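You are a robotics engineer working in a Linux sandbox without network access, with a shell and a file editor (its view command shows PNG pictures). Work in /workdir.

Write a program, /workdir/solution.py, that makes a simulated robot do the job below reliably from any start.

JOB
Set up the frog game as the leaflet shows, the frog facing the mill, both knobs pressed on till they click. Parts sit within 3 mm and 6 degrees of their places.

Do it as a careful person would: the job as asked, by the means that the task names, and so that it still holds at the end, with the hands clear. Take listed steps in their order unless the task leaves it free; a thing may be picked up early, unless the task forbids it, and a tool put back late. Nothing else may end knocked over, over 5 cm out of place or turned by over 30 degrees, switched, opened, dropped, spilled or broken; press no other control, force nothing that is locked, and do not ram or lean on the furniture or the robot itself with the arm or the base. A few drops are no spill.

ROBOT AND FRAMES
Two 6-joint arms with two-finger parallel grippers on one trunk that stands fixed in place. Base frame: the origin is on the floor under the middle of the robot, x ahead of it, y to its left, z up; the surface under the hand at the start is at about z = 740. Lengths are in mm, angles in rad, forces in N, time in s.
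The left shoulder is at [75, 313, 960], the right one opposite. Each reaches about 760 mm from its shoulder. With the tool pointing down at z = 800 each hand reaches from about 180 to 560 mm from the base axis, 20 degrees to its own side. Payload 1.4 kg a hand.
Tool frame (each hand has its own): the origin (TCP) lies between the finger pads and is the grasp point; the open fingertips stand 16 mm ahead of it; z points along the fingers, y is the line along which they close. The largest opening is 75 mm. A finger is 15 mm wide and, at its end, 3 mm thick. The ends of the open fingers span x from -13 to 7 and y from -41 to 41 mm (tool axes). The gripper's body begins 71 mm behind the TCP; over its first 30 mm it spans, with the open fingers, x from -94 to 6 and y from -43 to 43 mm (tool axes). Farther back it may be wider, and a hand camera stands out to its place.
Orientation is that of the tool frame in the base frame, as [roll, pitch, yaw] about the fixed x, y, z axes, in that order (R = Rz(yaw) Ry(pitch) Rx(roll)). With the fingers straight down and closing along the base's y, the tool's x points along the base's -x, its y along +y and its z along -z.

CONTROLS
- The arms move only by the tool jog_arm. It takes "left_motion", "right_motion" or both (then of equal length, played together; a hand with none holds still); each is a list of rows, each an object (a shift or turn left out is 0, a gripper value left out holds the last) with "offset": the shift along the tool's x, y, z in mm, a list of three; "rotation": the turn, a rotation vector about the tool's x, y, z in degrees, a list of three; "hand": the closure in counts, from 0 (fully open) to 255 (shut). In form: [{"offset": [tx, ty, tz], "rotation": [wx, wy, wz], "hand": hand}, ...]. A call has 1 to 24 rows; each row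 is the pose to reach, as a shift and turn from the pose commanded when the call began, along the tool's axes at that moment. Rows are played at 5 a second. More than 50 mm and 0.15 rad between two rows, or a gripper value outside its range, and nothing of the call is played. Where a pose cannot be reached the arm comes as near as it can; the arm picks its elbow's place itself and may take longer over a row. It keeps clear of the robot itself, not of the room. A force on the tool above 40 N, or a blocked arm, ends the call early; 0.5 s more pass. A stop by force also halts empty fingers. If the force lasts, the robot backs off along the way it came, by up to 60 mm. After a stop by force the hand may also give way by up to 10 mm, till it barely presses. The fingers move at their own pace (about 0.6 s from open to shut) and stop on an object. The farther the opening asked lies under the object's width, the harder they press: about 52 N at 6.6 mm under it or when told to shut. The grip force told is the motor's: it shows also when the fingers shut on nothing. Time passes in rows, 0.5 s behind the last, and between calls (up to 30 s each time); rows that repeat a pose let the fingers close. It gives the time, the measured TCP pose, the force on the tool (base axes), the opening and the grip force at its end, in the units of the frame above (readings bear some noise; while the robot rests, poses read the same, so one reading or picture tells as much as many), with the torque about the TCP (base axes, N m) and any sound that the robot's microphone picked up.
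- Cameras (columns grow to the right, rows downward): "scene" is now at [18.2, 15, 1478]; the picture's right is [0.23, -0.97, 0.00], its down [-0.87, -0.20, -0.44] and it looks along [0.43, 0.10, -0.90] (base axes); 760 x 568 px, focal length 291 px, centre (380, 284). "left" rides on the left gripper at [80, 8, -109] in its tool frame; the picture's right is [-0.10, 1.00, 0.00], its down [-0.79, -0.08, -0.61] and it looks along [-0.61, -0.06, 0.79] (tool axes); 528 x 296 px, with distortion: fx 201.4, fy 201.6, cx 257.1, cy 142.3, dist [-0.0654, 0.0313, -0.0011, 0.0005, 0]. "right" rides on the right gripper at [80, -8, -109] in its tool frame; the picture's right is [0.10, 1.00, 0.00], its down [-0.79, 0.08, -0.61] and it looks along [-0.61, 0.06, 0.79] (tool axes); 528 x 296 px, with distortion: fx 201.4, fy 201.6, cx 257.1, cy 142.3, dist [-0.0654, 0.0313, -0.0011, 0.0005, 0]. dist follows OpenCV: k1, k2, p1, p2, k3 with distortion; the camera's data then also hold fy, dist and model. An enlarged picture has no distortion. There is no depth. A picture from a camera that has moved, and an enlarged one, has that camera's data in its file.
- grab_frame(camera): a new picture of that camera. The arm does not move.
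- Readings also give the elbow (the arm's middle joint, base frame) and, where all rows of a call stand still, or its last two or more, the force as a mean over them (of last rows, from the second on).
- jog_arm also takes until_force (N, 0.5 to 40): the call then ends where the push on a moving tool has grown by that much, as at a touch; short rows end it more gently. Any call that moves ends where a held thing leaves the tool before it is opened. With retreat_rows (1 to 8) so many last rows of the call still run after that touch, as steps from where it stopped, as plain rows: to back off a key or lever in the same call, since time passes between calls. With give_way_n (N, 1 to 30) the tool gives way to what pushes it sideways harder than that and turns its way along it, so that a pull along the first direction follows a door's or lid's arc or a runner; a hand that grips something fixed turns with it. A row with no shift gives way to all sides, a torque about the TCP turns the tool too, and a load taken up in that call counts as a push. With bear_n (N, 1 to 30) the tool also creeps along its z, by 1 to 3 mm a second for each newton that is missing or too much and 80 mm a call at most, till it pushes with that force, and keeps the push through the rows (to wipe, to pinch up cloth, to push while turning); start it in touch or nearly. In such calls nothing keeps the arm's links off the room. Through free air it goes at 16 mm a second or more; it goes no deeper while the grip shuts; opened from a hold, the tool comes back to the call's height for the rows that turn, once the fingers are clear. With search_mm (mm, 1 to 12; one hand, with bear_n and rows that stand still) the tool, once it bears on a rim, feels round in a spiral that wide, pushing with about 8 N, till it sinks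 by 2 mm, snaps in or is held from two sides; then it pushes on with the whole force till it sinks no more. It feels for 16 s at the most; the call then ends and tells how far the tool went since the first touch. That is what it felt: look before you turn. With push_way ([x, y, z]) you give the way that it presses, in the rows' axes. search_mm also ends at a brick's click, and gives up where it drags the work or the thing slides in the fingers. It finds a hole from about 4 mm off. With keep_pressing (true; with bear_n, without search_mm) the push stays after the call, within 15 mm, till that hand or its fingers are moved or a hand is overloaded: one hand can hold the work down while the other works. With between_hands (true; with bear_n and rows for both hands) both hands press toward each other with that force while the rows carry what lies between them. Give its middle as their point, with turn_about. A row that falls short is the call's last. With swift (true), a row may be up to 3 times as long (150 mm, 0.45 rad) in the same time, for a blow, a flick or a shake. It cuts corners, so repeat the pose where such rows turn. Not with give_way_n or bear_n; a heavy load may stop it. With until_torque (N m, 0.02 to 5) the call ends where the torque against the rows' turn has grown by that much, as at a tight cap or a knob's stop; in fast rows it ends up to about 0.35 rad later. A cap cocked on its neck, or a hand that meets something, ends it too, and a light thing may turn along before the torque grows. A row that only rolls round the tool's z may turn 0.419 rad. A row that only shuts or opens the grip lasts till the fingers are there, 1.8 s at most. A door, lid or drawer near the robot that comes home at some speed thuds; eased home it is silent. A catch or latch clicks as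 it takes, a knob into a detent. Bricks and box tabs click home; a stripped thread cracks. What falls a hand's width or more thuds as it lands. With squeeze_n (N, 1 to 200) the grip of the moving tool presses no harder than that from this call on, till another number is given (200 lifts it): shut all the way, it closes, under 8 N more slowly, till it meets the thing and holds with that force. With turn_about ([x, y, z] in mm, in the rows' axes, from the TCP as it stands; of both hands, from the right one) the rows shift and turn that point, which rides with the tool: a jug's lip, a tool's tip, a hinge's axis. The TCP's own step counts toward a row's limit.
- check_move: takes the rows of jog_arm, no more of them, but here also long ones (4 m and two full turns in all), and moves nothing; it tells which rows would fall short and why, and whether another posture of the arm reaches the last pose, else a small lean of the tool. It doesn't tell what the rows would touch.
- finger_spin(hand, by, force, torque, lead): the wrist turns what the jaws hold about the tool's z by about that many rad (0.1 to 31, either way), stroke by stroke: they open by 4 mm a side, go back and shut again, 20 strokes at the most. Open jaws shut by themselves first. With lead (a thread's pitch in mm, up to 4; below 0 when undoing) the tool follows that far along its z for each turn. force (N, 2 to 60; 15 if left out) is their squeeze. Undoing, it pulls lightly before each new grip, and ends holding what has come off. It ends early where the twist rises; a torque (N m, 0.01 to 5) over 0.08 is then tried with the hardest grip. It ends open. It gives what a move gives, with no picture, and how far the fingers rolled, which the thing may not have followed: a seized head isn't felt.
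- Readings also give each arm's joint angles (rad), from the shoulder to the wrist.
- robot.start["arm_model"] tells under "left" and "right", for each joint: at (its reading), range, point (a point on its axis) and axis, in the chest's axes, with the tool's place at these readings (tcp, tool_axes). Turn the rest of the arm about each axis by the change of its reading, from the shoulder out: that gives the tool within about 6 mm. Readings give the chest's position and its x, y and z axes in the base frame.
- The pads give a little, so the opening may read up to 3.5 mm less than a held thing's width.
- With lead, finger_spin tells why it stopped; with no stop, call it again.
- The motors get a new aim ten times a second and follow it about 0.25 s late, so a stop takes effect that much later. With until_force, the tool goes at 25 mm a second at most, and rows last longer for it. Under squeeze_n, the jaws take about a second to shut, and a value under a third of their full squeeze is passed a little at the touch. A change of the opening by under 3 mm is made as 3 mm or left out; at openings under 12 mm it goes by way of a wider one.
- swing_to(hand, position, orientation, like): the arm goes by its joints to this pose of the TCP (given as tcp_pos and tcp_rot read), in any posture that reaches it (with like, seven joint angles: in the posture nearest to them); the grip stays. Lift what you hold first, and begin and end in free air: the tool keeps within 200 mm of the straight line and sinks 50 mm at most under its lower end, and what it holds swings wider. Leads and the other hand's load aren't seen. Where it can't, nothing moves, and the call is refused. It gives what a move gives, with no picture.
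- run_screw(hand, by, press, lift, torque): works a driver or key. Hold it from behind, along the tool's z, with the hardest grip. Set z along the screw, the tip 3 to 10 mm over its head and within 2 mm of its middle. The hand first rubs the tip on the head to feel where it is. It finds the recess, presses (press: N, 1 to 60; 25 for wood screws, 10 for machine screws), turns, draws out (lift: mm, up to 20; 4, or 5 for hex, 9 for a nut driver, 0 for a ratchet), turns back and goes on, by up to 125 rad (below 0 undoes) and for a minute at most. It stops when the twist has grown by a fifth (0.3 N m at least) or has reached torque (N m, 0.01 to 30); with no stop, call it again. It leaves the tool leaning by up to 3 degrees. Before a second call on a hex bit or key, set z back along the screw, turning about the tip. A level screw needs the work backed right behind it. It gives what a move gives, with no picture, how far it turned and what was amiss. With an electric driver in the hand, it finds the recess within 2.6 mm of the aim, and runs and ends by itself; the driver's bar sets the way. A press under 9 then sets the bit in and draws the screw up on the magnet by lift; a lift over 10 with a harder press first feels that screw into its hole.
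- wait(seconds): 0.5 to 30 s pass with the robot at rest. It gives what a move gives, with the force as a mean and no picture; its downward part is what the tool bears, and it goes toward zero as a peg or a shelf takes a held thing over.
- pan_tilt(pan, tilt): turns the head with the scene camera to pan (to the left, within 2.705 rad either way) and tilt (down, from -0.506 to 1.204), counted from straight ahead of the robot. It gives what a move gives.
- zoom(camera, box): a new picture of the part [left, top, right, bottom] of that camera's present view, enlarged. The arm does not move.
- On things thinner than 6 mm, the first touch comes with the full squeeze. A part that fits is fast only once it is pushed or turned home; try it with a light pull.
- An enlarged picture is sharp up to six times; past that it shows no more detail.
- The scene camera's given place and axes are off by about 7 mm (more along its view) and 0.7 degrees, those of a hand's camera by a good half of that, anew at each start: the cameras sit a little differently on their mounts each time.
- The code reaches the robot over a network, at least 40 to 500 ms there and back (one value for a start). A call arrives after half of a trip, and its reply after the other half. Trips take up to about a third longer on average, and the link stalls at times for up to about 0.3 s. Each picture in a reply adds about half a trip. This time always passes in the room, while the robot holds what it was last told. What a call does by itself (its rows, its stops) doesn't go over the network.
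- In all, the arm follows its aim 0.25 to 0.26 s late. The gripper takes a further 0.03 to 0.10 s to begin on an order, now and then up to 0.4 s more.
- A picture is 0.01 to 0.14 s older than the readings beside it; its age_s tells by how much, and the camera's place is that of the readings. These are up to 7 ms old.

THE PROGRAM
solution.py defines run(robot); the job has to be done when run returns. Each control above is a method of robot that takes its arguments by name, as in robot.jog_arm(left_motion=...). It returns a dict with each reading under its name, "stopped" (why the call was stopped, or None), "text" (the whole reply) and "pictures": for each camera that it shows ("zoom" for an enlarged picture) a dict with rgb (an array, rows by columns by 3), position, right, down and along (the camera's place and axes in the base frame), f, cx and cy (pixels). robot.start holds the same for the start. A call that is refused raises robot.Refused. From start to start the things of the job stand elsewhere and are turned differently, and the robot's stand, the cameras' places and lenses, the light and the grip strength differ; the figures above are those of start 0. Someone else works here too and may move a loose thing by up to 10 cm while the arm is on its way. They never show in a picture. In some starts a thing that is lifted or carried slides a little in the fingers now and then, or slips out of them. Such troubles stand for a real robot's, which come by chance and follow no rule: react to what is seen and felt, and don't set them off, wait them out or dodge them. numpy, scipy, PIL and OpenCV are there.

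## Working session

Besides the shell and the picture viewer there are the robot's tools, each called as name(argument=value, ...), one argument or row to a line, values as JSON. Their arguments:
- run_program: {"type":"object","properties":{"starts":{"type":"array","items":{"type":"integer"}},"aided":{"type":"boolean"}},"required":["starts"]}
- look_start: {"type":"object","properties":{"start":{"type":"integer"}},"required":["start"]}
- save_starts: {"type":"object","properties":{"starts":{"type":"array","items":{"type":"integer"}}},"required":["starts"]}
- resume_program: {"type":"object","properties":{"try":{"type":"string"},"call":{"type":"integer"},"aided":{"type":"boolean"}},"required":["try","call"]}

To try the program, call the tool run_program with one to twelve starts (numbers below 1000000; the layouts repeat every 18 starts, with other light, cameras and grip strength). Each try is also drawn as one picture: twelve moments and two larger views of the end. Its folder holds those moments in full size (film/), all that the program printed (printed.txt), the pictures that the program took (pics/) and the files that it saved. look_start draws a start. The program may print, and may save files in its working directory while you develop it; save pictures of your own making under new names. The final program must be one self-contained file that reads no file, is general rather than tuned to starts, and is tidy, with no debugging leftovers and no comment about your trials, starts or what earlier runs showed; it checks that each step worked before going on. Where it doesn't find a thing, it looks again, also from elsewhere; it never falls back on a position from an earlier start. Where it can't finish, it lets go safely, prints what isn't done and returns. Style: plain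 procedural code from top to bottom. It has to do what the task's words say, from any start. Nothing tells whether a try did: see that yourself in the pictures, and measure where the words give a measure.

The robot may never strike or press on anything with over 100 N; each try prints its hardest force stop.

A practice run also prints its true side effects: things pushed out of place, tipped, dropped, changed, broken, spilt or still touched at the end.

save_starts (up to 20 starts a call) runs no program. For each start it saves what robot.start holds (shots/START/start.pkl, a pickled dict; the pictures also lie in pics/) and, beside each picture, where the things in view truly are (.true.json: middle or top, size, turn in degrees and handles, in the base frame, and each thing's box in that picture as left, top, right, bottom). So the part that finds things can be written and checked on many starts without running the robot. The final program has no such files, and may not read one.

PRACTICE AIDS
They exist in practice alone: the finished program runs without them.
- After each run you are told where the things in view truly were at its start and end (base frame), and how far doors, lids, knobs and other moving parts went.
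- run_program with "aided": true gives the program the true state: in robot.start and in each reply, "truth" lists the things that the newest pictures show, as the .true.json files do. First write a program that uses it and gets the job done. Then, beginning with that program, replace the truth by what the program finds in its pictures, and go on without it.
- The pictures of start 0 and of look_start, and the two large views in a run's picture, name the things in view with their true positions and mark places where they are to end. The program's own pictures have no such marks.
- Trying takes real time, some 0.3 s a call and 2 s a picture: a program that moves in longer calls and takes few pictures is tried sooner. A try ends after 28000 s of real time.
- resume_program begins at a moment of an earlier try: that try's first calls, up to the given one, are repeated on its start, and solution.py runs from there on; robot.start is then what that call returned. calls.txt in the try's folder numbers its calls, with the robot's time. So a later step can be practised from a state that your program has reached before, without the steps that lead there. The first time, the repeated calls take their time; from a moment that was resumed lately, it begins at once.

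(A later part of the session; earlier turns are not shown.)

```bash
cd /workdir; cat src/i_handle.py
```

```text
# ---------------------------------------------------------------- taking parts and putting them down

def holds_something(hand):
    arm = ARMS[hand]
    return arm["opening"] > max(2, arm["width"] - 25)


def measure_hold(hand, watched=True):
    """Finds out from pictures how the part sits in the hand: about as before, or clearly otherwise after a slip."""
    arm = ARMS[hand]
    part = arm["part"]
    if not holds_something(hand):
        raise Setback("the %s is not in the hand" % part["name"])
    views = [hand_view(hand, corners_of(part))] + (watched and watchers_views(corners_of(part)) or [scene_view(corners_of(part))])
    tool, wobble = tool_at(hand), 2.5 if part["name"] in ("frog", "knob", "wheel") else 0.3 if "panel" in part["name"] else 0.7
    spreads = [spread_of((1.3 * size, 1, 1.3 * size), (wobble, max(wobble, 1.5 * size), wobble), tool) for size in (1, 3, 10)]
    frame, share = fit_part(part, tool @ arm["hold"], views, spreads, tool[:3, 3])
    for swing in (-0.5, 0.5, -1, 1, -1.5, 1.5) if share < 0.5 else ():
        swung = tool @ motion((0, 0, 0, 0, swing, 0), PAD) @ arm["hold"]
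        other, other_share = fit_part(part, swung, views, spreads[2:], tool[:3, 3])
        if other_share > max(0.55, share + 0.05):
            frame, share = other, other_share
    log("hold", twist_between(arm["hold"], inverse(tool) @ frame) * [1, 1, 1, 57, 57, 57])
    if share < 0.4:
        raise Setback("the %s does not sit in the hand as it should" % part["name"])
    arm["hold"], part["pose"] = inverse(tool) @ frame, frame


def lift_for(hand, frame):
    """How far the held part has to rise from this pose to be clear of all around it."""
    part = ARMS[hand]["part"]
    points, bodies = apply(frame, part["kind"]["points"]), obstacles(part)
    return next((lift for lift in range(40, 110, 10) if clearance(points + lift * Z, bodies) > 9), 110)


def come_to(part, plan):
    """Brings the open hand to its hold on the part, looking twice on the way whether the part is still there."""
    hand, start = plan["hand"], plan["ends"][0]
    grip = start["frame"] @ plan["hold"]
    travel(hand, shifted(grip, start["exit"]), start["opening"])
    for left, step, within in ((0.4, 14, 2), (0, 8, 1.6)):
        view = hand_view(hand, corners_of(part))
        spreads = [spread_of((shift, shift, rise), (tilt, tilt, shift)) for shift, rise, tilt in ((2.5, 1.2, 0.4), (7, 3, 2))]
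        seen, share = fit_part(part, part["pose"], [view], spreads)
        if left and mistaken(part, [view], share):
            raise Setback("a post was taken for one of the other length")
        if share > 0.45 and np.linalg.norm((seen - part["pose"])[:3, 3]) < 8:
            grip, part["pose"] = seen @ inverse(part["pose"]) @ grip, seen
        elif left or cover(view, part, part["pose"])[1] > 0.4:
            part.update(pose=None, place=None)
            raise Setback("the %s is no longer where it was seen" % part["name"])
        ARMS[hand]["leaving"] = start
        move(hand, [shifted(grip, left * start["exit"])], step)
        settle(hand, shifted(grip, left * start["exit"]), within)
    return grip


def take(part, plan):
    part["tried"].append((plan["hand"], plan["hold"]))
    hand, grip = plan["hand"], come_to(part, plan)
    arm, resting = ARMS[hand], part["pose"]
    # The shutting fingers centre the part and turn it flat; in their own plane it stays where it is.
    miss = twist_between(np.eye(4), inverse(tool_at(hand)) @ grip) * (1, 0, 1, 0, 1, 0)
    set_fingers(hand, 0)
    log("grasp", arm["opening"], plan["width"])
    if not -4.5 < arm["opening"] - plan["width"] < 6.5:
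        part["unsure"] = True
        raise Setback("the fingers did not get the %s as planned" % part["name"])
    part["place"] = None
    arm.update(part=part, hold=motion(miss, np.zeros(3)) @ inverse(plan["hold"]), leaving=None,
               width=max(plan["width"], arm["opening"]))
    move(hand, [shifted(grip, 12 * Z), shifted(grip, lift_for(hand, resting) * Z)], 8)
    try:
        measure_hold(hand, False)
    except Setback:
        if holds_something(hand):
            move(hand, [shifted(grip, 3 * Z)], 5)
            let_go(hand, plan["ends"][0])
            part["pose"] = None
        raise


def draw_near(part):
    """Presses on a part that no hold can get at, and draws it to a better spot."""
    plan = plan_draw(part)
    if not plan:
        part["unsure"] = True
        raise Setback("there is no way to get at the %s" % part["name"])
    log("DRAW", part["name"], part["pose"][:3, 3], plan["way"], (part["pose"] @ plan["hold"])[:3, 2] * 10)
    hand, way, tool = plan["hand"], plan["way"], shifted(come_to(part, plan), -4 * Z)
    tools = [shifted(tool, share * way) for share in np.linspace(0, 1, 10)]
    play({hand: paced(hand, [pushing(hand, tool, -4 * Z, apply(tool, 16 * Z))], 3)})
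    log("pressed", tool_at(hand)[:3, 3] - tool[:3, 3])
    play({hand: paced(hand, [pushing(hand, tool, 2 * unit(way) - 4 * Z, apply(tool, 16 * Z)) for tool in tools], 8)})
    log("drawn", tool_at(hand)[:3, 3] - tools[-1][:3, 3])
    part["pose"] = shifted(part["pose"], way)
    back_off(hand)
    park(hand)
    part["pose"] = None


def tool_for(hand, frame):
    return frame @ inverse(ARMS[hand]["hold"])


def bring(hand, frame, points, within=1.0):
    """Takes the held part straight to a pose and lets it rest there, with these points of it that near to their places."""
    move(hand, [tool_for(hand, frame)], 8)
    settle(hand, tool_for(hand, frame), within, apply(ARMS[hand]["hold"], points), 5)


def lead(hand, steps, point=ORIGIN, pace=3.0):
    """Leads the held part through pairs of a pose and the force with which a point of it is to push."""
    play({hand: paced(hand, [pushing(hand, tool_for(hand, frame), force, apply(frame, point)) for frame, force in steps], pace)})


def let_go(hand, end):
    """Eases the hand, opens it and takes it away from the part."""
    arm = ARMS[hand]
    tool = tool_at(hand)
    play({hand: paced(hand, [pushing(hand, tool)], 4)})
    arm.update(part=None, leaving=end)
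    back_off(hand)


def back_off(hand):
    end, tool = ARMS[hand]["leaving"], tool_at(hand)
    set_fingers(hand, end["opening"])
    near = paced(hand, straight(hand, [shifted(tool, 0.3 * end["exit"])], tool), 7)
    play({hand: near + straight(hand, [shifted(tool, end["exit"])], shifted(tool, 0.3 * end["exit"]))})
    ARMS[hand]["leaving"] = None


def set_down(hand, end, sure=True):
    """Leaves the held part on the table, or a panel in its rack."""
    part, frame = ARMS[hand]["part"], end["frame"]
    racked = "panel" in part["name"] and frame[2, 2] > 0.9
    travel(hand, tool_for(hand, shifted(frame, (45 if racked else 30) * Z)))
    if sure or racked:
        measure_hold(hand, False)
    if racked:
        across = WORLD["rack"][:3, 1]
        ARMS[hand].update(end=end, rise=30)
        enter(hand, shifted(frame, 27 * Z), shifted(frame, 12 * Z), ORIGIN, [shift * across for shift in (0, 2, -2, 4, -4)])
    else:
        bring(hand, shifted(frame, 5 * Z), part["kind"]["hull"]["corners"], 2)
    lead(hand, [(shifted(frame, -Z), -1.5 * Z)])
    let_go(hand, end)
    part["pose"] = frame


# ---------------------------------------------------------------- fitting parts into the game

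def hover(hand, frame):
    """Carries the part to a pose near its place, sends the other hand to watch it, and looks at both."""
    arm = ARMS[hand]
    travel(hand, tool_for(hand, frame))
    tools = [tool_for(hand, shifted(arm["end"]["frame"], share * arm["rise"] * Z)) for share in (0.6, 0)]
    scenes = [(tool @ arm["hold"], view_from(hand, tool), joints_at(hand, tool)) for tool in tools]
    watch(OTHER[hand], arm["part"], scenes, [joints_at(hand, shifted(tools[1], arm["end"]["exit"]))])
    settle(hand, tool_for(hand, frame), 2.5)
    look_again(hand)


def look_again(hand):
    before = WORLD["board"]
    if not sight_board(hand):
        follow_board()
    if np.linalg.norm((WORLD["board"] - before)[:3, 3]) > 3:
        raise Setback("the board has moved")
    measure_hold(hand)


def poise(hand, frame, points, within=1.0):
    """Lets the held part rest at a pose, and checks by sight that it has not slid in the fingers meanwhile."""
    arm = ARMS[hand]
    for _ in range(4):
        if not landing(hand, [arm["end"]["frame"]], arm["rise"], False):
            raise Setback("the %s sits askew in the hand" % arm["part"]["name"])
        bring(hand, frame, points, within)
        before = apply(arm["hold"], points)
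        measure_hold(hand)
        if np.linalg.norm(apply(arm["hold"], points) - before, axis=1).max() < 1.3 * within:
            return


def miss_of(hand, frame, point=ORIGIN):
    """Where a point of the held part is, counted from where this pose of the part has it."""
    return apply(ARMS[hand]["part"]["pose"], point) - apply(frame, point)


def tilted(rim, foot, corner, shares, back=0.0, depth=0.0, twist=0.0):
    """A part's pose over its socket with one corner of its foot lowest, that far back from the socket's corner and that deep."""
    slopes = np.multiply(shares, 0.05 + 1.4 / np.array(foot[1])) * corner
    return rim @ pose(np.r_[-back * corner, -depth]) @ motion((0, 0, 0, -slopes[1], slopes[0], twist), np.r_[corner * foot[0], 0])


def best_corners(hand, rim):
    """The foot's corners, the one first at which the arm has the most room to tilt the part."""
    arm = ARMS[hand]
    points, bodies, options = hand_points(hand, arm["opening"]), obstacles(arm["part"]), []
    for corner in np.array([(1, 1), (-1, -1), (1, -1), (-1, 1)]):
        tools = [tool_for(hand, tilted(rim, arm["part"]["kind"]["foot"], corner, 1, 3, depth)) for depth in (5, -14)]
        options.append((min(clearance(apply(tools[0], points), bodies, 10), reach(hand, np.array(tools))[1].min() / 3), corner))
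    options.sort(key=lambda option: -option[0])
    log("corners", options)
    return [corner for room, corner in options if room > min(3, options[0][0] - 0.1)]


def without_lift(hand, force, point):
    """The force, with as much more downward push as keeps the soft arm from rising at this point."""
    rates = joint_rates(hand, ARMS[hand]["joints"])
    rates = rates[:3] + np.cross(rates[3:].T, point - tool_at(hand)[:3, 3]).T
    give = rates / STIFFNESS @ rates[2]
    return force - max(0, give @ force) / give[2] * Z


def sink(hand, target, step, force, wiggle):
    """Lets the held part down to its place in steps, so that it never pushes hard; returns how far above it it rests."""
    height, stuck = miss_of(hand, target)[2], 0
    while stuck < 2 and (height > 0.8 or stuck == 0):
        frame = shifted(target, max(0, height - step) * Z)
        twists = (wiggle, -wiggle, 0) if stuck else (0,)
        lead(hand, [(frame @ pose(rotation=rot_z(twist)), -force * (1 + stuck) * Z) for twist in twists], pace=4)
        before, height = height, miss_of(hand, target)[2]
        log("sink", miss_of(hand, target), np.degrees(twist_between(target, ARMS[hand]["part"]["pose"])[3:]), ARMS[hand]["force"])
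        stuck = stuck + 1 if before - height < 1.2 or height < 0.8 else 0
    lead(hand, [(shifted(target, max(0, height) * Z), -0.7 * Z)])
    measure_hold(hand)
    log("rests", miss_of(hand, target), np.degrees(twist_between(target, ARMS[hand]["part"]["pose"])[3:]))
    return miss_of(hand, target)[2]


def into_socket(hand, target):
    """Dips one corner of the foot into the socket, slides it against both walls there, and rights the part as it sinks."""
    foot = ARMS[hand]["part"]["kind"]["foot"]
    rim = shifted(target, (WORLD["board"][2, 3] - target[2, 3]) * Z)
    corners = best_corners(hand, rim)
    dip = min((0.05 + 1.4 / size) * (size - 2.5) for size in foot[1])
    hover(hand, tilted(rim, foot, corners[0], 1, 3, -14))
    for corner in (corners * 4)[:4]:
        point, walls, away = np.r_[corner * foot[0], 0], rim[:3, :2] * corner, -0.025 * corner[0] * corner[1]
        poise(hand, tilted(rim, foot, corner, 1, 3, -4), [point, -point])
        log("dip", corner, miss_of(hand, rim, point))
        for deeper in (0, 1.5, 3):
            if miss_of(hand, rim, point)[2] > 1.2 - dip:
                lead(hand, [(tilted(rim, foot, corner, 1, 3, dip + deeper), -0.8 * Z)])
                log("dipped", miss_of(hand, rim, point))
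        # Each step: the shares of the tilt, how much deeper, the twist, and the pushes toward both walls and down.
        into_corner = [(1, 0, 0, 0, 0, 0.8), (1, 0, 0, 2.6, 0.5, 0.8), (1, 0, 0, 0.8, 2.6, 0.8), (1, 0.5, 0, 2.4, 0.8, 1.2), (1, 2, 0, 0.8, 0.8, 2)]
        along_wall = [((1, 0), 0, away, 0.3, 0.7, 1), ((1, 0), 1, away, 0.3, 0.3, 1.5), ((1, 0), 1, -away, 1.5, 0.3, 1.5), ((1, 0), 2, 0, 0.7, 0, 2)]
        for steps in (into_corner, along_wall):
            depth = max(dip - 1, -miss_of(hand, rim, point)[2])
            if steps is into_corner or depth < dip + 2.5 or foot[1][1] < 2 * foot[0][1]:
                lead(hand, [(tilted(rim, foot, corner, shares, 0, depth + deeper, twist),
                             without_lift(hand, walls @ push - down * Z, apply(rim, point)))
                            for shares, deeper, twist, *push, down in steps], point)
                log("slid", miss_of(hand, rim, point), np.degrees(twist_between(rim, ARMS[hand]["part"]["pose"])[3:]))
        if sink(hand, target, 3.5, 2.5, 0.03) < 3:
            return
        lead(hand, [(ARMS[hand]["part"]["pose"], 0 * Z), (shifted(rim, 8 * Z), 0 * Z)], pace=5)
        look_again(hand)
    raise Setback("the %s does not go into its socket" % ARMS[hand]["part"]["name"])


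def enter(hand, above, below, point, nudges):
    """Lowers the held part lightly from one pose to another till a point of it gets there, if need be a little aside."""
    for nudge in nudges:
        poise(hand, shifted(above, nudge), [point], 0.9)
        log("above", nudge, miss_of(hand, above, point))
        lead(hand, [(shifted(below, nudge), -0.5 * Z)], point, 2.0)
        log("below", miss_of(hand, below, point))
        measure_hold(hand)
        log("below", miss_of(hand, below, point))
        miss = miss_of(hand, below, point)
        if miss[2] < 0.45 * (apply(above, point) - apply(below, point))[2] and np.linalg.norm(miss[:2]) < 4:
            return
        lead(hand, [(shifted(above, nudge), 0 * Z)])
        look_again(hand)
    raise Setback("the %s does not go in" % ARMS[hand]["part"]["name"])


def rest_on(hand, target, step, force, within):
    if sink(hand, target, step, force, 0.01) > within:
        raise Setback("the %s does not go all the way down" % ARMS[hand]["part"]["name"])


def into_forks(hand, target):
    hover(hand, shifted(target, 34 * Z))
    poise(hand, shifted(target, 28 * Z), [ORIGIN], 0.9)
    across = WORLD["board"][:3, 1]
    enter(hand, shifted(target, 18 * Z), shifted(target, 7 * Z), ORIGIN, [0 * across, 0 * across, 1.5 * across, -1.5 * across])
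    rest_on(hand, target, 4, 1, 3.5)


def into_grooves(hand, target):
    """Sets a panel's ends into their posts' grooves, one after the other, and lets it down."""
    back = ARMS[hand]["part"]["name"] == "back panel"
    end = 135 * Y * np.sign(tool_for(hand, np.eye(4))[1, 0]) * -1 if back else 95 * X
    along = target[:3, :3] @ unit(end)
    across, tops = np.cross(Z, along), np.array([TALL, TALL if back else SHORT]) - POST_DEPTH

    def held(first, second, shift):
        slope = (second - first) / (2 * np.linalg.norm(end))
        return motion(np.r_[first * Z + shift * along, slope * across], apply(target, end)) @ target

    high = max(tops[0] + 3, tops[1] + 17)
    hover(hand, held(tops[0] + 15, high + 12, -2))
    enter(hand, held(tops[0] + 3, high, -2), held(tops[0] - 6, high - 9, -2), end,
          [0 * across, 0 * across, 1.5 * across, -1.5 * across, -1.5 * along])
    low = min(tops[0] - 8, tops[1] + 3)
    move(hand, [tool_for(hand, held(low + 2, tops[1] + 5, 0))], 5)
    look_again(hand)
    enter(hand, held(low, tops[1] + 3, 0.8), held(low - 5, tops[1] - 6, 0.8), -end,
          [0 * along, 1.2 * along, along + 1.5 * across, along - 1.5 * across, 2.5 * along])
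    rest_on(hand, target, 10, 1.5, 7)


def press_home(hand, seat):
    """Presses the held knob down ever harder till it clicks; returns whether it did."""
    WORLD["heard"] = ""
    for force in (4, 10, 15, 20, 25, 30, 34):
        try:
            lead(hand, [(seat, -force * Z)], pace=2.5)
        except Setback:
            break
        log("press", force, miss_of(hand, seat), np.degrees(twist_between(seat, ARMS[hand]["part"]["pose"])[3:]), ARMS[hand]["force"])
        if WORLD["heard"] or np.linalg.norm(miss_of(hand, seat)) > 6 + force:
            break
    lead(hand, [(seat, -3 * Z), (seat, -Z)], pace=2.5)
    return "snap" in WORLD["heard"] or "click" in WORLD["heard"]


def onto_peg(hand, target):
    """Sets the knob on its post's peg and presses it home. Once it is down it is not lifted: it would take the post along."""
    knob = ARMS[hand]["part"]
    hover(hand, shifted(target, 26 * Z))
    post = min((part for part in PARTS if part["name"] == "tall post" and part["place"] is not None),
               key=lambda part: np.linalg.norm(part["pose"][:3, 3] - target[:3, 3]))
    top = apply(post["pose"], box((-12, 12), (-12, 12), (TALL - 35, TALL + 12)))
    views = watchers_views(top) + [hand_view(hand, top)]
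    seen, share = fit_part(post, post["pose"], views, [spread_of(1.5, 0.7)], target[:3, 3])
    log("peg", apply(seen, TALL * Z) - target[:3, 3])
    seat = shifted(target, apply(seen, TALL * Z) - target[:3, 3]) if share > 0.5 else target
    enter(hand, shifted(seat, 14 * Z), shifted(seat, 4 * Z), ORIGIN, [ORIGIN, ORIGIN] + [1.2 * way for way in (X, Y, -X, -Y)])
    for _ in range(2):
        if not knob["clicked"]:
            knob["clicked"] = press_home(hand, seat)
    if not knob["clicked"]:
        measure_hold(hand)
        if np.linalg.norm(miss_of(hand, seat)) > 4:
            raise Setback("the knob does not go onto its peg")


FITTINGS = {"wheel": (into_forks, 38), "back panel": (into_grooves, 108), "side panel": (into_grooves, 102), "knob": (onto_peg, 27)}


def choose_part(name, place):
    """The loose part for a place, freshly measured: one that was handled before, else the nearest; last one that was put off."""
    parts = loose_parts(name)
    if not parts:
        raise Setback("no %s is to be seen" % name)
    part = min(parts, key=lambda part: (part["put off"], not part["chosen"], np.linalg.norm((part["pose"] - WORLD["board"] @ place)[:3, 3])))
    part["chosen"] = True
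    if part["unsure"]:
        inspect(part)
    elif not look_closer(part):
        part["pose"] = None
    if part["pose"] is None:
        raise Setback("the %s is no longer where it was seen" % name)
    return part


def work_on(name, place):
    """One move toward filling a place of the game: a part goes into it, or is set down where it can be taken better."""
    fitting, rise = FITTINGS.get(name, (into_socket, 35))
    part = choose_part(name, place)
    if part["place"] is not None:
        return
    plan = plan_move(part, WORLD["board"] @ place, rise)
    if not plan:
        if part["put off"]:
            draw_near(part)
        part["put off"] = True
        return
    hand = plan["hand"]
    log("PLAN", name, hand, plan["cost"], plan["final"], plan["width"], plan["hold"][:3, 3], plan["hold"][:3, 2] * 10, [e["opening"] for e in plan["ends"]])
    take(part, plan)
    end = landing(hand, [plan["ends"][1]["frame"]], rise if plan["final"] else 30)
    if not end:
        raise Setback("the %s sits askew in the hand" % name)
    if plan["final"]:
        ARMS[hand].update(end=end, rise=rise)
        fitting(hand, end["frame"])
        let_go(hand, landing(hand, [end["frame"]], 0, False) or end)
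        part.update(pose=end["frame"], place=place)
    else:
        set_down(hand, end)
        part["tried"].pop()
    park(hand)
    follow_board()
    if ARMS[OTHER[hand]]["watching"]:
        sight_board(OTHER[hand])
    if np.abs(part["pose"][2, :3]).max() < 0.999 or not look_closer(part):
        part.update(pose=None, place=None)
    log("DONE", name, part["place"] is not None, part["pose"] is not None)
    park(OTHER[hand])


def fetch_board():
    """Sets aside the parts that lie where the board is to slide, and draws it near."""
    length = WORLD["board"][0, 3] - WORK_X
    swept = (solid([box((-BOARD_HALF[0] - length - 25, BOARD_HALF[0]), (-BOARD_HALF[1] - 5, BOARD_HALF[1] + 5), (-40, 40))], 60), WORLD["board"])
    for part in known_parts():
        if part["place"] is None and clearance(apply(part["pose"], part["kind"]["points"]), [swept], 25, 0) < 10:
            plan = plan_aside(part, [swept])
            if not plan:
                raise Setback("the %s is in the board's way and cannot be moved" % part["name"])
            log("ASIDE", part["name"], plan["ends"][1]["frame"][:3, 3])
            take(part, plan)
            set_down(plan["hand"], plan["ends"][1])
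            part["tried"].pop()
            park(plan["hand"])
    pull_board()
```

```bash
cd /workdir; cat src/z_run.py src/b_parts.py
```

```text
# ---------------------------------------------------------------- the job

TRIES_FOR_A_STEP = 10


def spots_to_leave(part):
    """Lists of poses in which a held part may be left, the best list first."""
    if "panel" in part["name"]:
        yield rack_poses(part)
    spots, kind = free_spots(part), part["kind"]
    for rests in (kind["rests"][:1], tipped_rests(kind), kind["rests"][1:]):
        yield table_poses(kind, spots, rests)
    for height in (0, 8, 20):
        yield table_poses(kind, spots, [shifted(grounded(kind, part["pose"]), height * Z)])


def put_down(hand):
    """Leaves the held part in the rack or on a free spot of the table, upright if the hold allows."""
    part = ARMS[hand]["part"]
    lift = np.clip(TABLE + (135 if "panel" in part["name"] else 70) - corners_of(part)[:, 2].min(), 20, 100)
    move(hand, [shifted(tool_at(hand), lift * Z)], 6)
    end = next(filter(None, (landing(hand, frames, 30) for frames in spots_to_leave(part) if frames)), None)
    if not end:
        raise Setback("there is no place to put the %s down" % part["name"])
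    set_down(hand, end, False)


def lower_in_place(hand):
    """The last way to get rid of the held part: lowers it onto whatever is below."""
    arm = ARMS[hand]
    part, opening = arm["part"], min(WIDEST, arm["width"] + 15)
    points = np.vstack([apply(part["pose"], part["kind"]["points"]), apply(tool_at(hand), hand_points(hand, opening))])
    depth = next(depth for depth in range(0, 1000, 2) if clearance(points - (depth + 2) * Z, obstacles(part)) < 1)
    move(hand, [shifted(tool_at(hand), -depth * Z)], 6)
    let_go(hand, {"opening": opening, "exit": 60 * Z})
    part["pose"] = None


def recover():
    """After a setback: puts down what a hand holds, and takes both hands out of the way."""
    hands = sorted(SIDES, key=lambda hand: bool(ARMS[hand]["part"] or ARMS[hand]["leaving"]))
    for get_rid in (put_down, put_down, put_down, lower_in_place, lower_in_place):
        for hand in hands:
            arm = ARMS[hand]
            try:
                if arm["part"] and holds_something(hand):
                    get_rid(hand)
                elif arm["part"]:
                    arm["part"]["pose"] = None
                    arm.update(part=None, leaving={"opening": 10, "exit": 50 * Z})
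                if arm["leaving"]:
                    back_off(hand)
                park(hand)
            except Exception as setback:
                log("SETBACK in recovery", setback, "" if isinstance(setback, Setback) else traceback.format_exc()[-600:])
                print("While clearing the hands:", setback)


def place_in_line(name):
    """Sorts the parts as the leaflet does. All posts are one step; those that are hard to get at come last in it."""
    return list(KINDS).index(name.replace("short", "tall")), all(part["put off"] for part in loose_parts(name))


def next_step(tries):
    """The next thing to do, as a name, a function and its arguments; None if there is nothing more that can be done."""
    steps = [("survey", survey, ())] * ("board" not in WORLD)
    steps += [("learn " + hand, learn_arm, (hand,)) for hand, arm in ARMS.items() if len(arm["sightings"]) < 4]
    if not steps:
        look_over()
        places = sorted(open_places(), key=lambda entry: place_in_line(entry[0]))
        to_fill = [("%s at %s" % (name, place[:2, 3]), work_on, (name, place)) for name, place in places]
        lost = "search for " + ", ".join(part["name"] for part in missing_parts())
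        if missing_parts() and tries.get(lost, 0) < (2 if not places or loose_parts(places[0][0]) else TRIES_FOR_A_STEP):
            steps += [(lost, search, ())]
        if to_fill and tries.get(to_fill[0][0], 0) < TRIES_FOR_A_STEP:
            steps += [("pull", fetch_board, ())] * bool(WORLD["board"][0, 3] > WORK_X + 25) + to_fill
        elif not board_is_home():
            steps += [("push", push_board, ())]
    return steps[0] if steps and tries.get(steps[0][0], 0) < TRIES_FOR_A_STEP else None


def set_up_game():
    tries, setbacks = {}, 0
    while setbacks < 25 and not any(arm["part"] for arm in ARMS.values()):
        try:
            step = next_step(tries)
            if not step:
                return
            name, work, arguments = step
            tries[name] = tries.get(name, 0) + 1
            log("STEP", name, tries[name])
            work(*arguments)
        except Exception as setback:
            log("SETBACK", setback, "" if isinstance(setback, Setback) else traceback.format_exc()[-600:])
            print("Setback:", setback)
            setbacks += 1
            recover()
        checkpoint()


def main(robot):
    get_ready(robot)
    set_up_game()
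    undone = ["a %s is not in its place" % name for name, _ in open_places()]
    undone += ["a knob has not clicked" for part in PARTS if part["name"] == "knob" and part["place"] is not None and not part["clicked"]]
    undone += ["the board is not back where it lay"] * ("board" in WORLD and not board_is_home())
    print("Not done: " + "; ".join(undone) if undone else "The frog game is set up.")

# ---------------------------------------------------------------- the game's parts

TABLE = 740.0
BOARD_HEIGHT = 34.0
BOARD_HALF = (122.0, 162.0)
POST_X, POST_Y, FROG_X, MILL_X, HOLE_X, HOLE_Y = 102.0, 142.0, 44.0, -58.0, -40.0, 86.0
TALL, SHORT, POST_DEPTH = 98.0, 58.0, 16.0
SLOTS, SLOT_FLOOR = (-50.0, 0.0, 50.0), 5.0  # of the rack that the panels stand in


def board_shape():
    """The board, its origin in the middle of its top, x toward its back. Its edges are the rims of that top."""
    shape = solid([box((-BOARD_HALF[0], BOARD_HALF[0]), (-BOARD_HALF[1], BOARD_HALF[1]), (-BOARD_HEIGHT, 0))], 6)
    square = np.array([(1, 1), (-1, 1), (-1, -1), (1, -1)])
    angles = np.arange(24) * np.pi / 12
    rims = [(square * BOARD_HALF)[::-1], square * (26.7, 22.7) + (FROG_X, 0), square * (22.7, 32.7) + (MILL_X, 0)]
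    rims += [square * 12.6 + corner * (POST_X, POST_Y) for corner in square]
    rims += [square * (9.7, 6.7) + (HOLE_X, y + leg) for y in (-HOLE_Y, HOLE_Y) for leg in (-26, 26)]
    rims += [np.c_[np.cos(angles), np.sin(angles)] * radius + (x, y)
             for x, radius in ((45, 19.2), (HOLE_X, 17.2)) for y in (-HOLE_Y, HOLE_Y)]
    edges = []
    for rim in rims:
        for a, b in zip(rim, np.roll(rim, -1, axis=0)):
            length, along = np.linalg.norm(b - a), unit(b - a)
            count = max(1, int(length / (6 if length > 100 else 2.5)))
            edges += [np.r_[a + (b - a) * (n + 0.5) / count, 0, along, 0, Z, -along[1], along[0], 0] for n in range(count)]
    shape.update(edges=np.array(edges), colour="pale", holes={"pieces": [prism(rim, 2, [0]) for rim in rims[1:]]})
    return shape


def resting_poses(shapes, twins, weight_at):
    """The poses in which a part can rest on the level z = 0, the upright one first."""
    hull = ConvexHull(np.vstack([shape["corners"] for shape in shapes]))
    rests = [pose((0, 0, -hull.min_bound[2]))]
    for plane in face_planes(hull):
        if not any(rest[2, :3] @ twin[:3, :3] @ plane[:3] < -0.95 for rest in rests for twin in twins):
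            rest = pose((0, 0, -plane[3]), rotation_onto(plane[:3], -Z))
            corners, weight = apply(rest, hull.points), apply(rest, weight_at)
            stand = ConvexHull(corners[corners[:, 2] < 0.5, :2], qhull_options="QJ").equations
            if (stand[:, :2] @ weight[:2] + stand[:, 2]).max() < -0.1 * weight[2]:
                rests.append(rest)
    return rests


def grounded(kind, frame):
    """A part's pose shifted so that it touches the level z = 0, its origin over that of the level."""
    return shifted(frame, -np.r_[frame[:2, 3], apply(frame, kind["hull"]["corners"])[:, 2].min()])


def stances_of(kind, rests):
    """These poses of a part, turned to all headings that look different."""
    stances = []
    for rest in rests:
        turned = np.array([pose(rotation=rot_z(angle)) @ rest for angle in np.radians(np.arange(-180, 180, 15))])
        alike = np.abs(turned[:, None, None] @ np.array(kind["twins"]) - turned[:, None]).max(axis=(3, 4)).min(axis=2) < 0.01
        stances += list(turned[~np.tril(alike, -1).any(axis=1)])
    return stances


@functools.cache
def stances(name, manner):
    """The poses in which a part may be met: "upright", "lying", or "leaning" on something at any tilt that leaves it low."""
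    kind = KINDS[name]
    rests = [shifted(kind["rests"][0], SLOT_FLOOR * Z * ("panel" in name))] if manner == "upright" else kind["rests"][1:]
    if manner == "leaning":
        rests, heights, angles = [], np.linspace(-0.995, 0.995, 160), 2.39996 * np.arange(160)
        for up in np.c_[np.sqrt(1 - heights ** 2) * np.cos(angles), np.sqrt(1 - heights ** 2) * np.sin(angles), heights]:
            rest = grounded(kind, pose(rotation=rotation_onto(up, Z)))
            if apply(rest, kind["hull"]["middle"])[2] < 65 and all(old[2, :3] @ twin[:3, :3] @ up < 0.98 for old in rests for twin in kind["twins"]):
                rests.append(rest)
    return stances_of(kind, rests)


def kind_of(shapes, places, grips, turns=1, foot=None, hull=None, twins=None):
    """A kind of part.

    places: where its origin belongs, in the board's frame. grips: (point, closing line, width, dislike).
    turns or twins: the turns that leave it unchanged. foot: half the size of all that goes into the board,
    and the size of one leg of it.
    """
    twins = twins or [pose(rotation=rot_z(2 * np.pi * k / turns)) for k in range(turns)]
    hull = hull or shapes[0]
    return {"shapes": shapes, "hull": hull, "colour": shapes[0]["colour"], "twins": twins, "foot": foot,
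            "places": [pose(place) for place in places], "grips": grips,
            "points": np.vstack([hull["edges"][:, :3], hull["skin"][:, :3]]),
            "rests": resting_poses(shapes, twins, hull["skin"][:, :3].mean(axis=0))}


def frog_kind():
    ring = lathe([(3.7, 0)], sides=8)
    hip, knee, ankle = ring + (-10.3, 14.3, 32), ring + (-15.4, 17.9, 21), ring + (-17.5, 16.9, 11)
    trunk = [ellipsoid((2.8, 0, 27.4), (24.7, 19.8, 16.7), 0.37, 16), ellipsoid((-11.9, 0, 53), (14.7, 18.9, 6.5), 0.54, 16),
             ellipsoid((-17.7, 0, 35.4), (17.6, 19.2, 4.7), 0.06, 16)]
    pairs = [ellipsoid((-8.2, 11.1, 58.5), (5.5, 5.5, 5.5), sides=10), ellipsoid((13.7, 16.5, 18.5), (13.2, 6.4, 9.2), sides=12),
             ellipsoid((-20.9, 16.2, 12.7), (5.9, 5.6, 2.7), sides=10), np.vstack([hip, knee]), np.vstack([knee, ankle])]
    base = box((-26, 26), (-22, 22), (0, 11))
    shapes = [solid(trunk + [piece for pair in pairs for piece in mirrored(pair)], 2, "green", True), solid([base], 1.5),
              solid([ellipsoid((-15.9, 0, 43.6), (11, 15.4, 8.3), sides=12)], 2, "red", True)]
    outline = [(26, 11), (26, 34), (-6, 65), (-25, 62), (-35, 35), (-26, 11)]
    grips = [((0, 0, 31), Y, 39, 0), ((-8, 0, 38), Y, 39, 0.6), ((-12, 0, 50), Y, 38, 3), ((0, 0, 8), X, 52, 5),
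             ((-4.5, 0, 34), X, 61, 6), ((-7, 0, 32), Z, 64, 7)]
    return kind_of(shapes, [(FROG_X, 0, -9)], grips, foot=((26, 22), (52, 44)), hull=solid([base, prism(outline, 1, (-20, 20))], 3))


def mill_kind():
    stem = prism([(-10.9, 12), (10.9, 12), (9.5, 31), (-9.5, 31)], 1, (24, 30))
    prong = prism([(3.7, 31), (9.5, 31), (8.4, 46), (6.1, 46), (3.7, 41.6)], 1, (24, 30))
    pieces = [box((-22, 22), (-32, 32), (0, 12))] + mirrored(stem) + [p for half in mirrored(prong, 0) for p in mirrored(half)]
    shapes = [solid(pieces, 1.5, "red"), solid([box((-15, 15), (-21, 21), (12, 12.2))], 1.5)]
    grips = [((0, 0, 28), Y, 60, 0), ((0, 0, 36), Y, 60, 0.4), ((0, 27, 30), Y, 6, 1.5), ((0, 27, 32), X, 19, 2.5),
             ((0, 0, 13), X, 44, 2)]
    return kind_of(shapes, [(MILL_X, 0, -9)], grips, 2, ((22, 32), (44, 64)))


def wheel_kind():
    plates = [box((-17.2, 17.2), (-21, 21), (-1.7, 1.7)) @ rot_y(angle) for angle in (np.pi / 4, -np.pi / 4)]
    axle = lathe([(2.5, -33), (2.5, 33)], 1, 12)
    twins = [pose(rotation=rot_z(flip) @ rot_y(k * np.pi / 2)) for flip in (0, np.pi) for k in range(4)]
    grips = [((0, 0, 6), X, 27, 0), ((0, 0, 8), Y, 42, 3)]
    return kind_of([solid(plates, 1.5, "yellow"), solid([axle], 1.5, "dark", True)], [(MILL_X, 0, 24.5)], grips, twins=twins,
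                   hull=solid([box((-13.4, 13.4), (-21, 21), (-13.4, 13.4)), axle], 2))


def bridge_kind():
    angles = np.linspace(0, np.pi, 17)
    arch = [prism([(r * np.cos(a), 22 + r * np.sin(a)) for r in (20, 32) for a in ends], 0, (-9, 9))
            for ends in zip(angles, angles[1:])]
    grips = [((0, 0, 47), X, 18, 0), ((0, 15, 43), X, 18, 0.4), ((0, 0, 24), Y, 64, 2), ((0, 26, 21), Y, 12, 3),
             ((0, 0, 31), Y, 64, 5), ((0, 0, 48), Z, 12, 4), ((0, 18.4, 40.4), unit(Y + Z), 12, 4)]
    return kind_of([solid(arch + mirrored(box((-9, 9), (20, 32), (0, 22))), 2, "blue")],
                   [(HOLE_X, y, -9) for y in (HOLE_Y, -HOLE_Y)], grips, 2, ((9, 32), (18, 12)))


def post_kind(height, x):
    bar = np.vstack([box((3.5, 12), (3.5, 12), (0, height - 2.2)), box((4.9, 12), (4.9, 12), [height])])
    core = box((-6.1, 6.1), (-6.1, 6.1), (0, height))
    pegs = [lathe([(4, height), (4, height + 9.5), (3.2, height + 11)], sides=16)] if x > 0 else []
    shapes = [solid([core] + [p for half in mirrored(bar, 0) for p in mirrored(half)], 2, "brown")]
    shapes += [solid([peg], 1, "pale", True) for peg in pegs]
    grips = [((0, 0, z), Y, 24, abs(z - 42) / 60) for z in np.arange(height - 8, 29, -12.0)] + [((0, 0, height / 4), Y, 24, 2)]
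    grips += [((0, 0, height / 2), Z, height, 4)] * (x < 0)
    return kind_of(shapes, [(x, y, -POST_DEPTH) for y in (-POST_Y, POST_Y)], grips, 4, ((12, 12), (24, 24)),
                   solid([box((-12, 12), (-12, 12), (0, height))] + pegs, 3))


def back_panel_kind():
    top = [(y, 94 - 16 * (y / 135) ** 2) for y in np.linspace(-135, 135, 13)]
    grips = [((0, y, z), X, 6, (y / 70) ** 2 + (75 - z) / 30) for y in (-105, -80, -55, -30, 0, 30, 55, 80, 105) for z in (72, 58)]
    return kind_of([solid([prism([(-135, 0), (135, 0)] + top, 0, (-3, 3))], 3, "green")], [(POST_X, 0, 0)], grips)


def side_panel_kind():
    outline = [(-95, 0), (95, 0), (95, 78), (77, 78), (-95, 38)]
    grips = [((x, 0, 46 + 0.23 * x), Y, 6, ((x - 10) / 60) ** 2) for x in (-60, -40, -20, 0, 20, 40)]
    return kind_of([solid([prism(outline, 1, (-3, 3))], 3, "green")], [(0, y, 0) for y in (-POST_Y, POST_Y)], grips)


def knob_kind():
    pieces = [lathe([(12, 0), (12, 12)]), lathe([(12, 12), (13.5, 18.7), (9.3, 26.5), (5, 28.5), (1, 29)])]
    grips = [((0, 0, 18), Y, 27, 0), ((0, 0, 24), Y, 27, 2), ((0, 0, 14.5), Z, 29, 4)]
    return kind_of([solid(pieces, 1.5, "red", True)], [(POST_X, y, TALL - POST_DEPTH) for y in (POST_Y, -POST_Y)], grips, 24,
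                   hull=solid([lathe([(12, 0), (13.6, 19), (8, 29)], sides=12)], 3))


BOARD = board_shape()
RACK = solid([box((x - 12, x + 12), ends, (0, 27)) for x in (-60, 60) for ends in ((-78, -54), (-46, -4), (4, 46), (54, 78))]
             + [box((-48, 48), (y - 6, y + 6), (0, SLOT_FLOOR)) for y in (-68, 68)], 4)
KINDS = {"frog": frog_kind(), "mill": mill_kind(), "wheel": wheel_kind(), "bridge": bridge_kind(),
         "tall post": post_kind(TALL, POST_X), "short post": post_kind(SHORT, -POST_X),
         "back panel": back_panel_kind(), "side panel": side_panel_kind(), "knob": knob_kind()}
```

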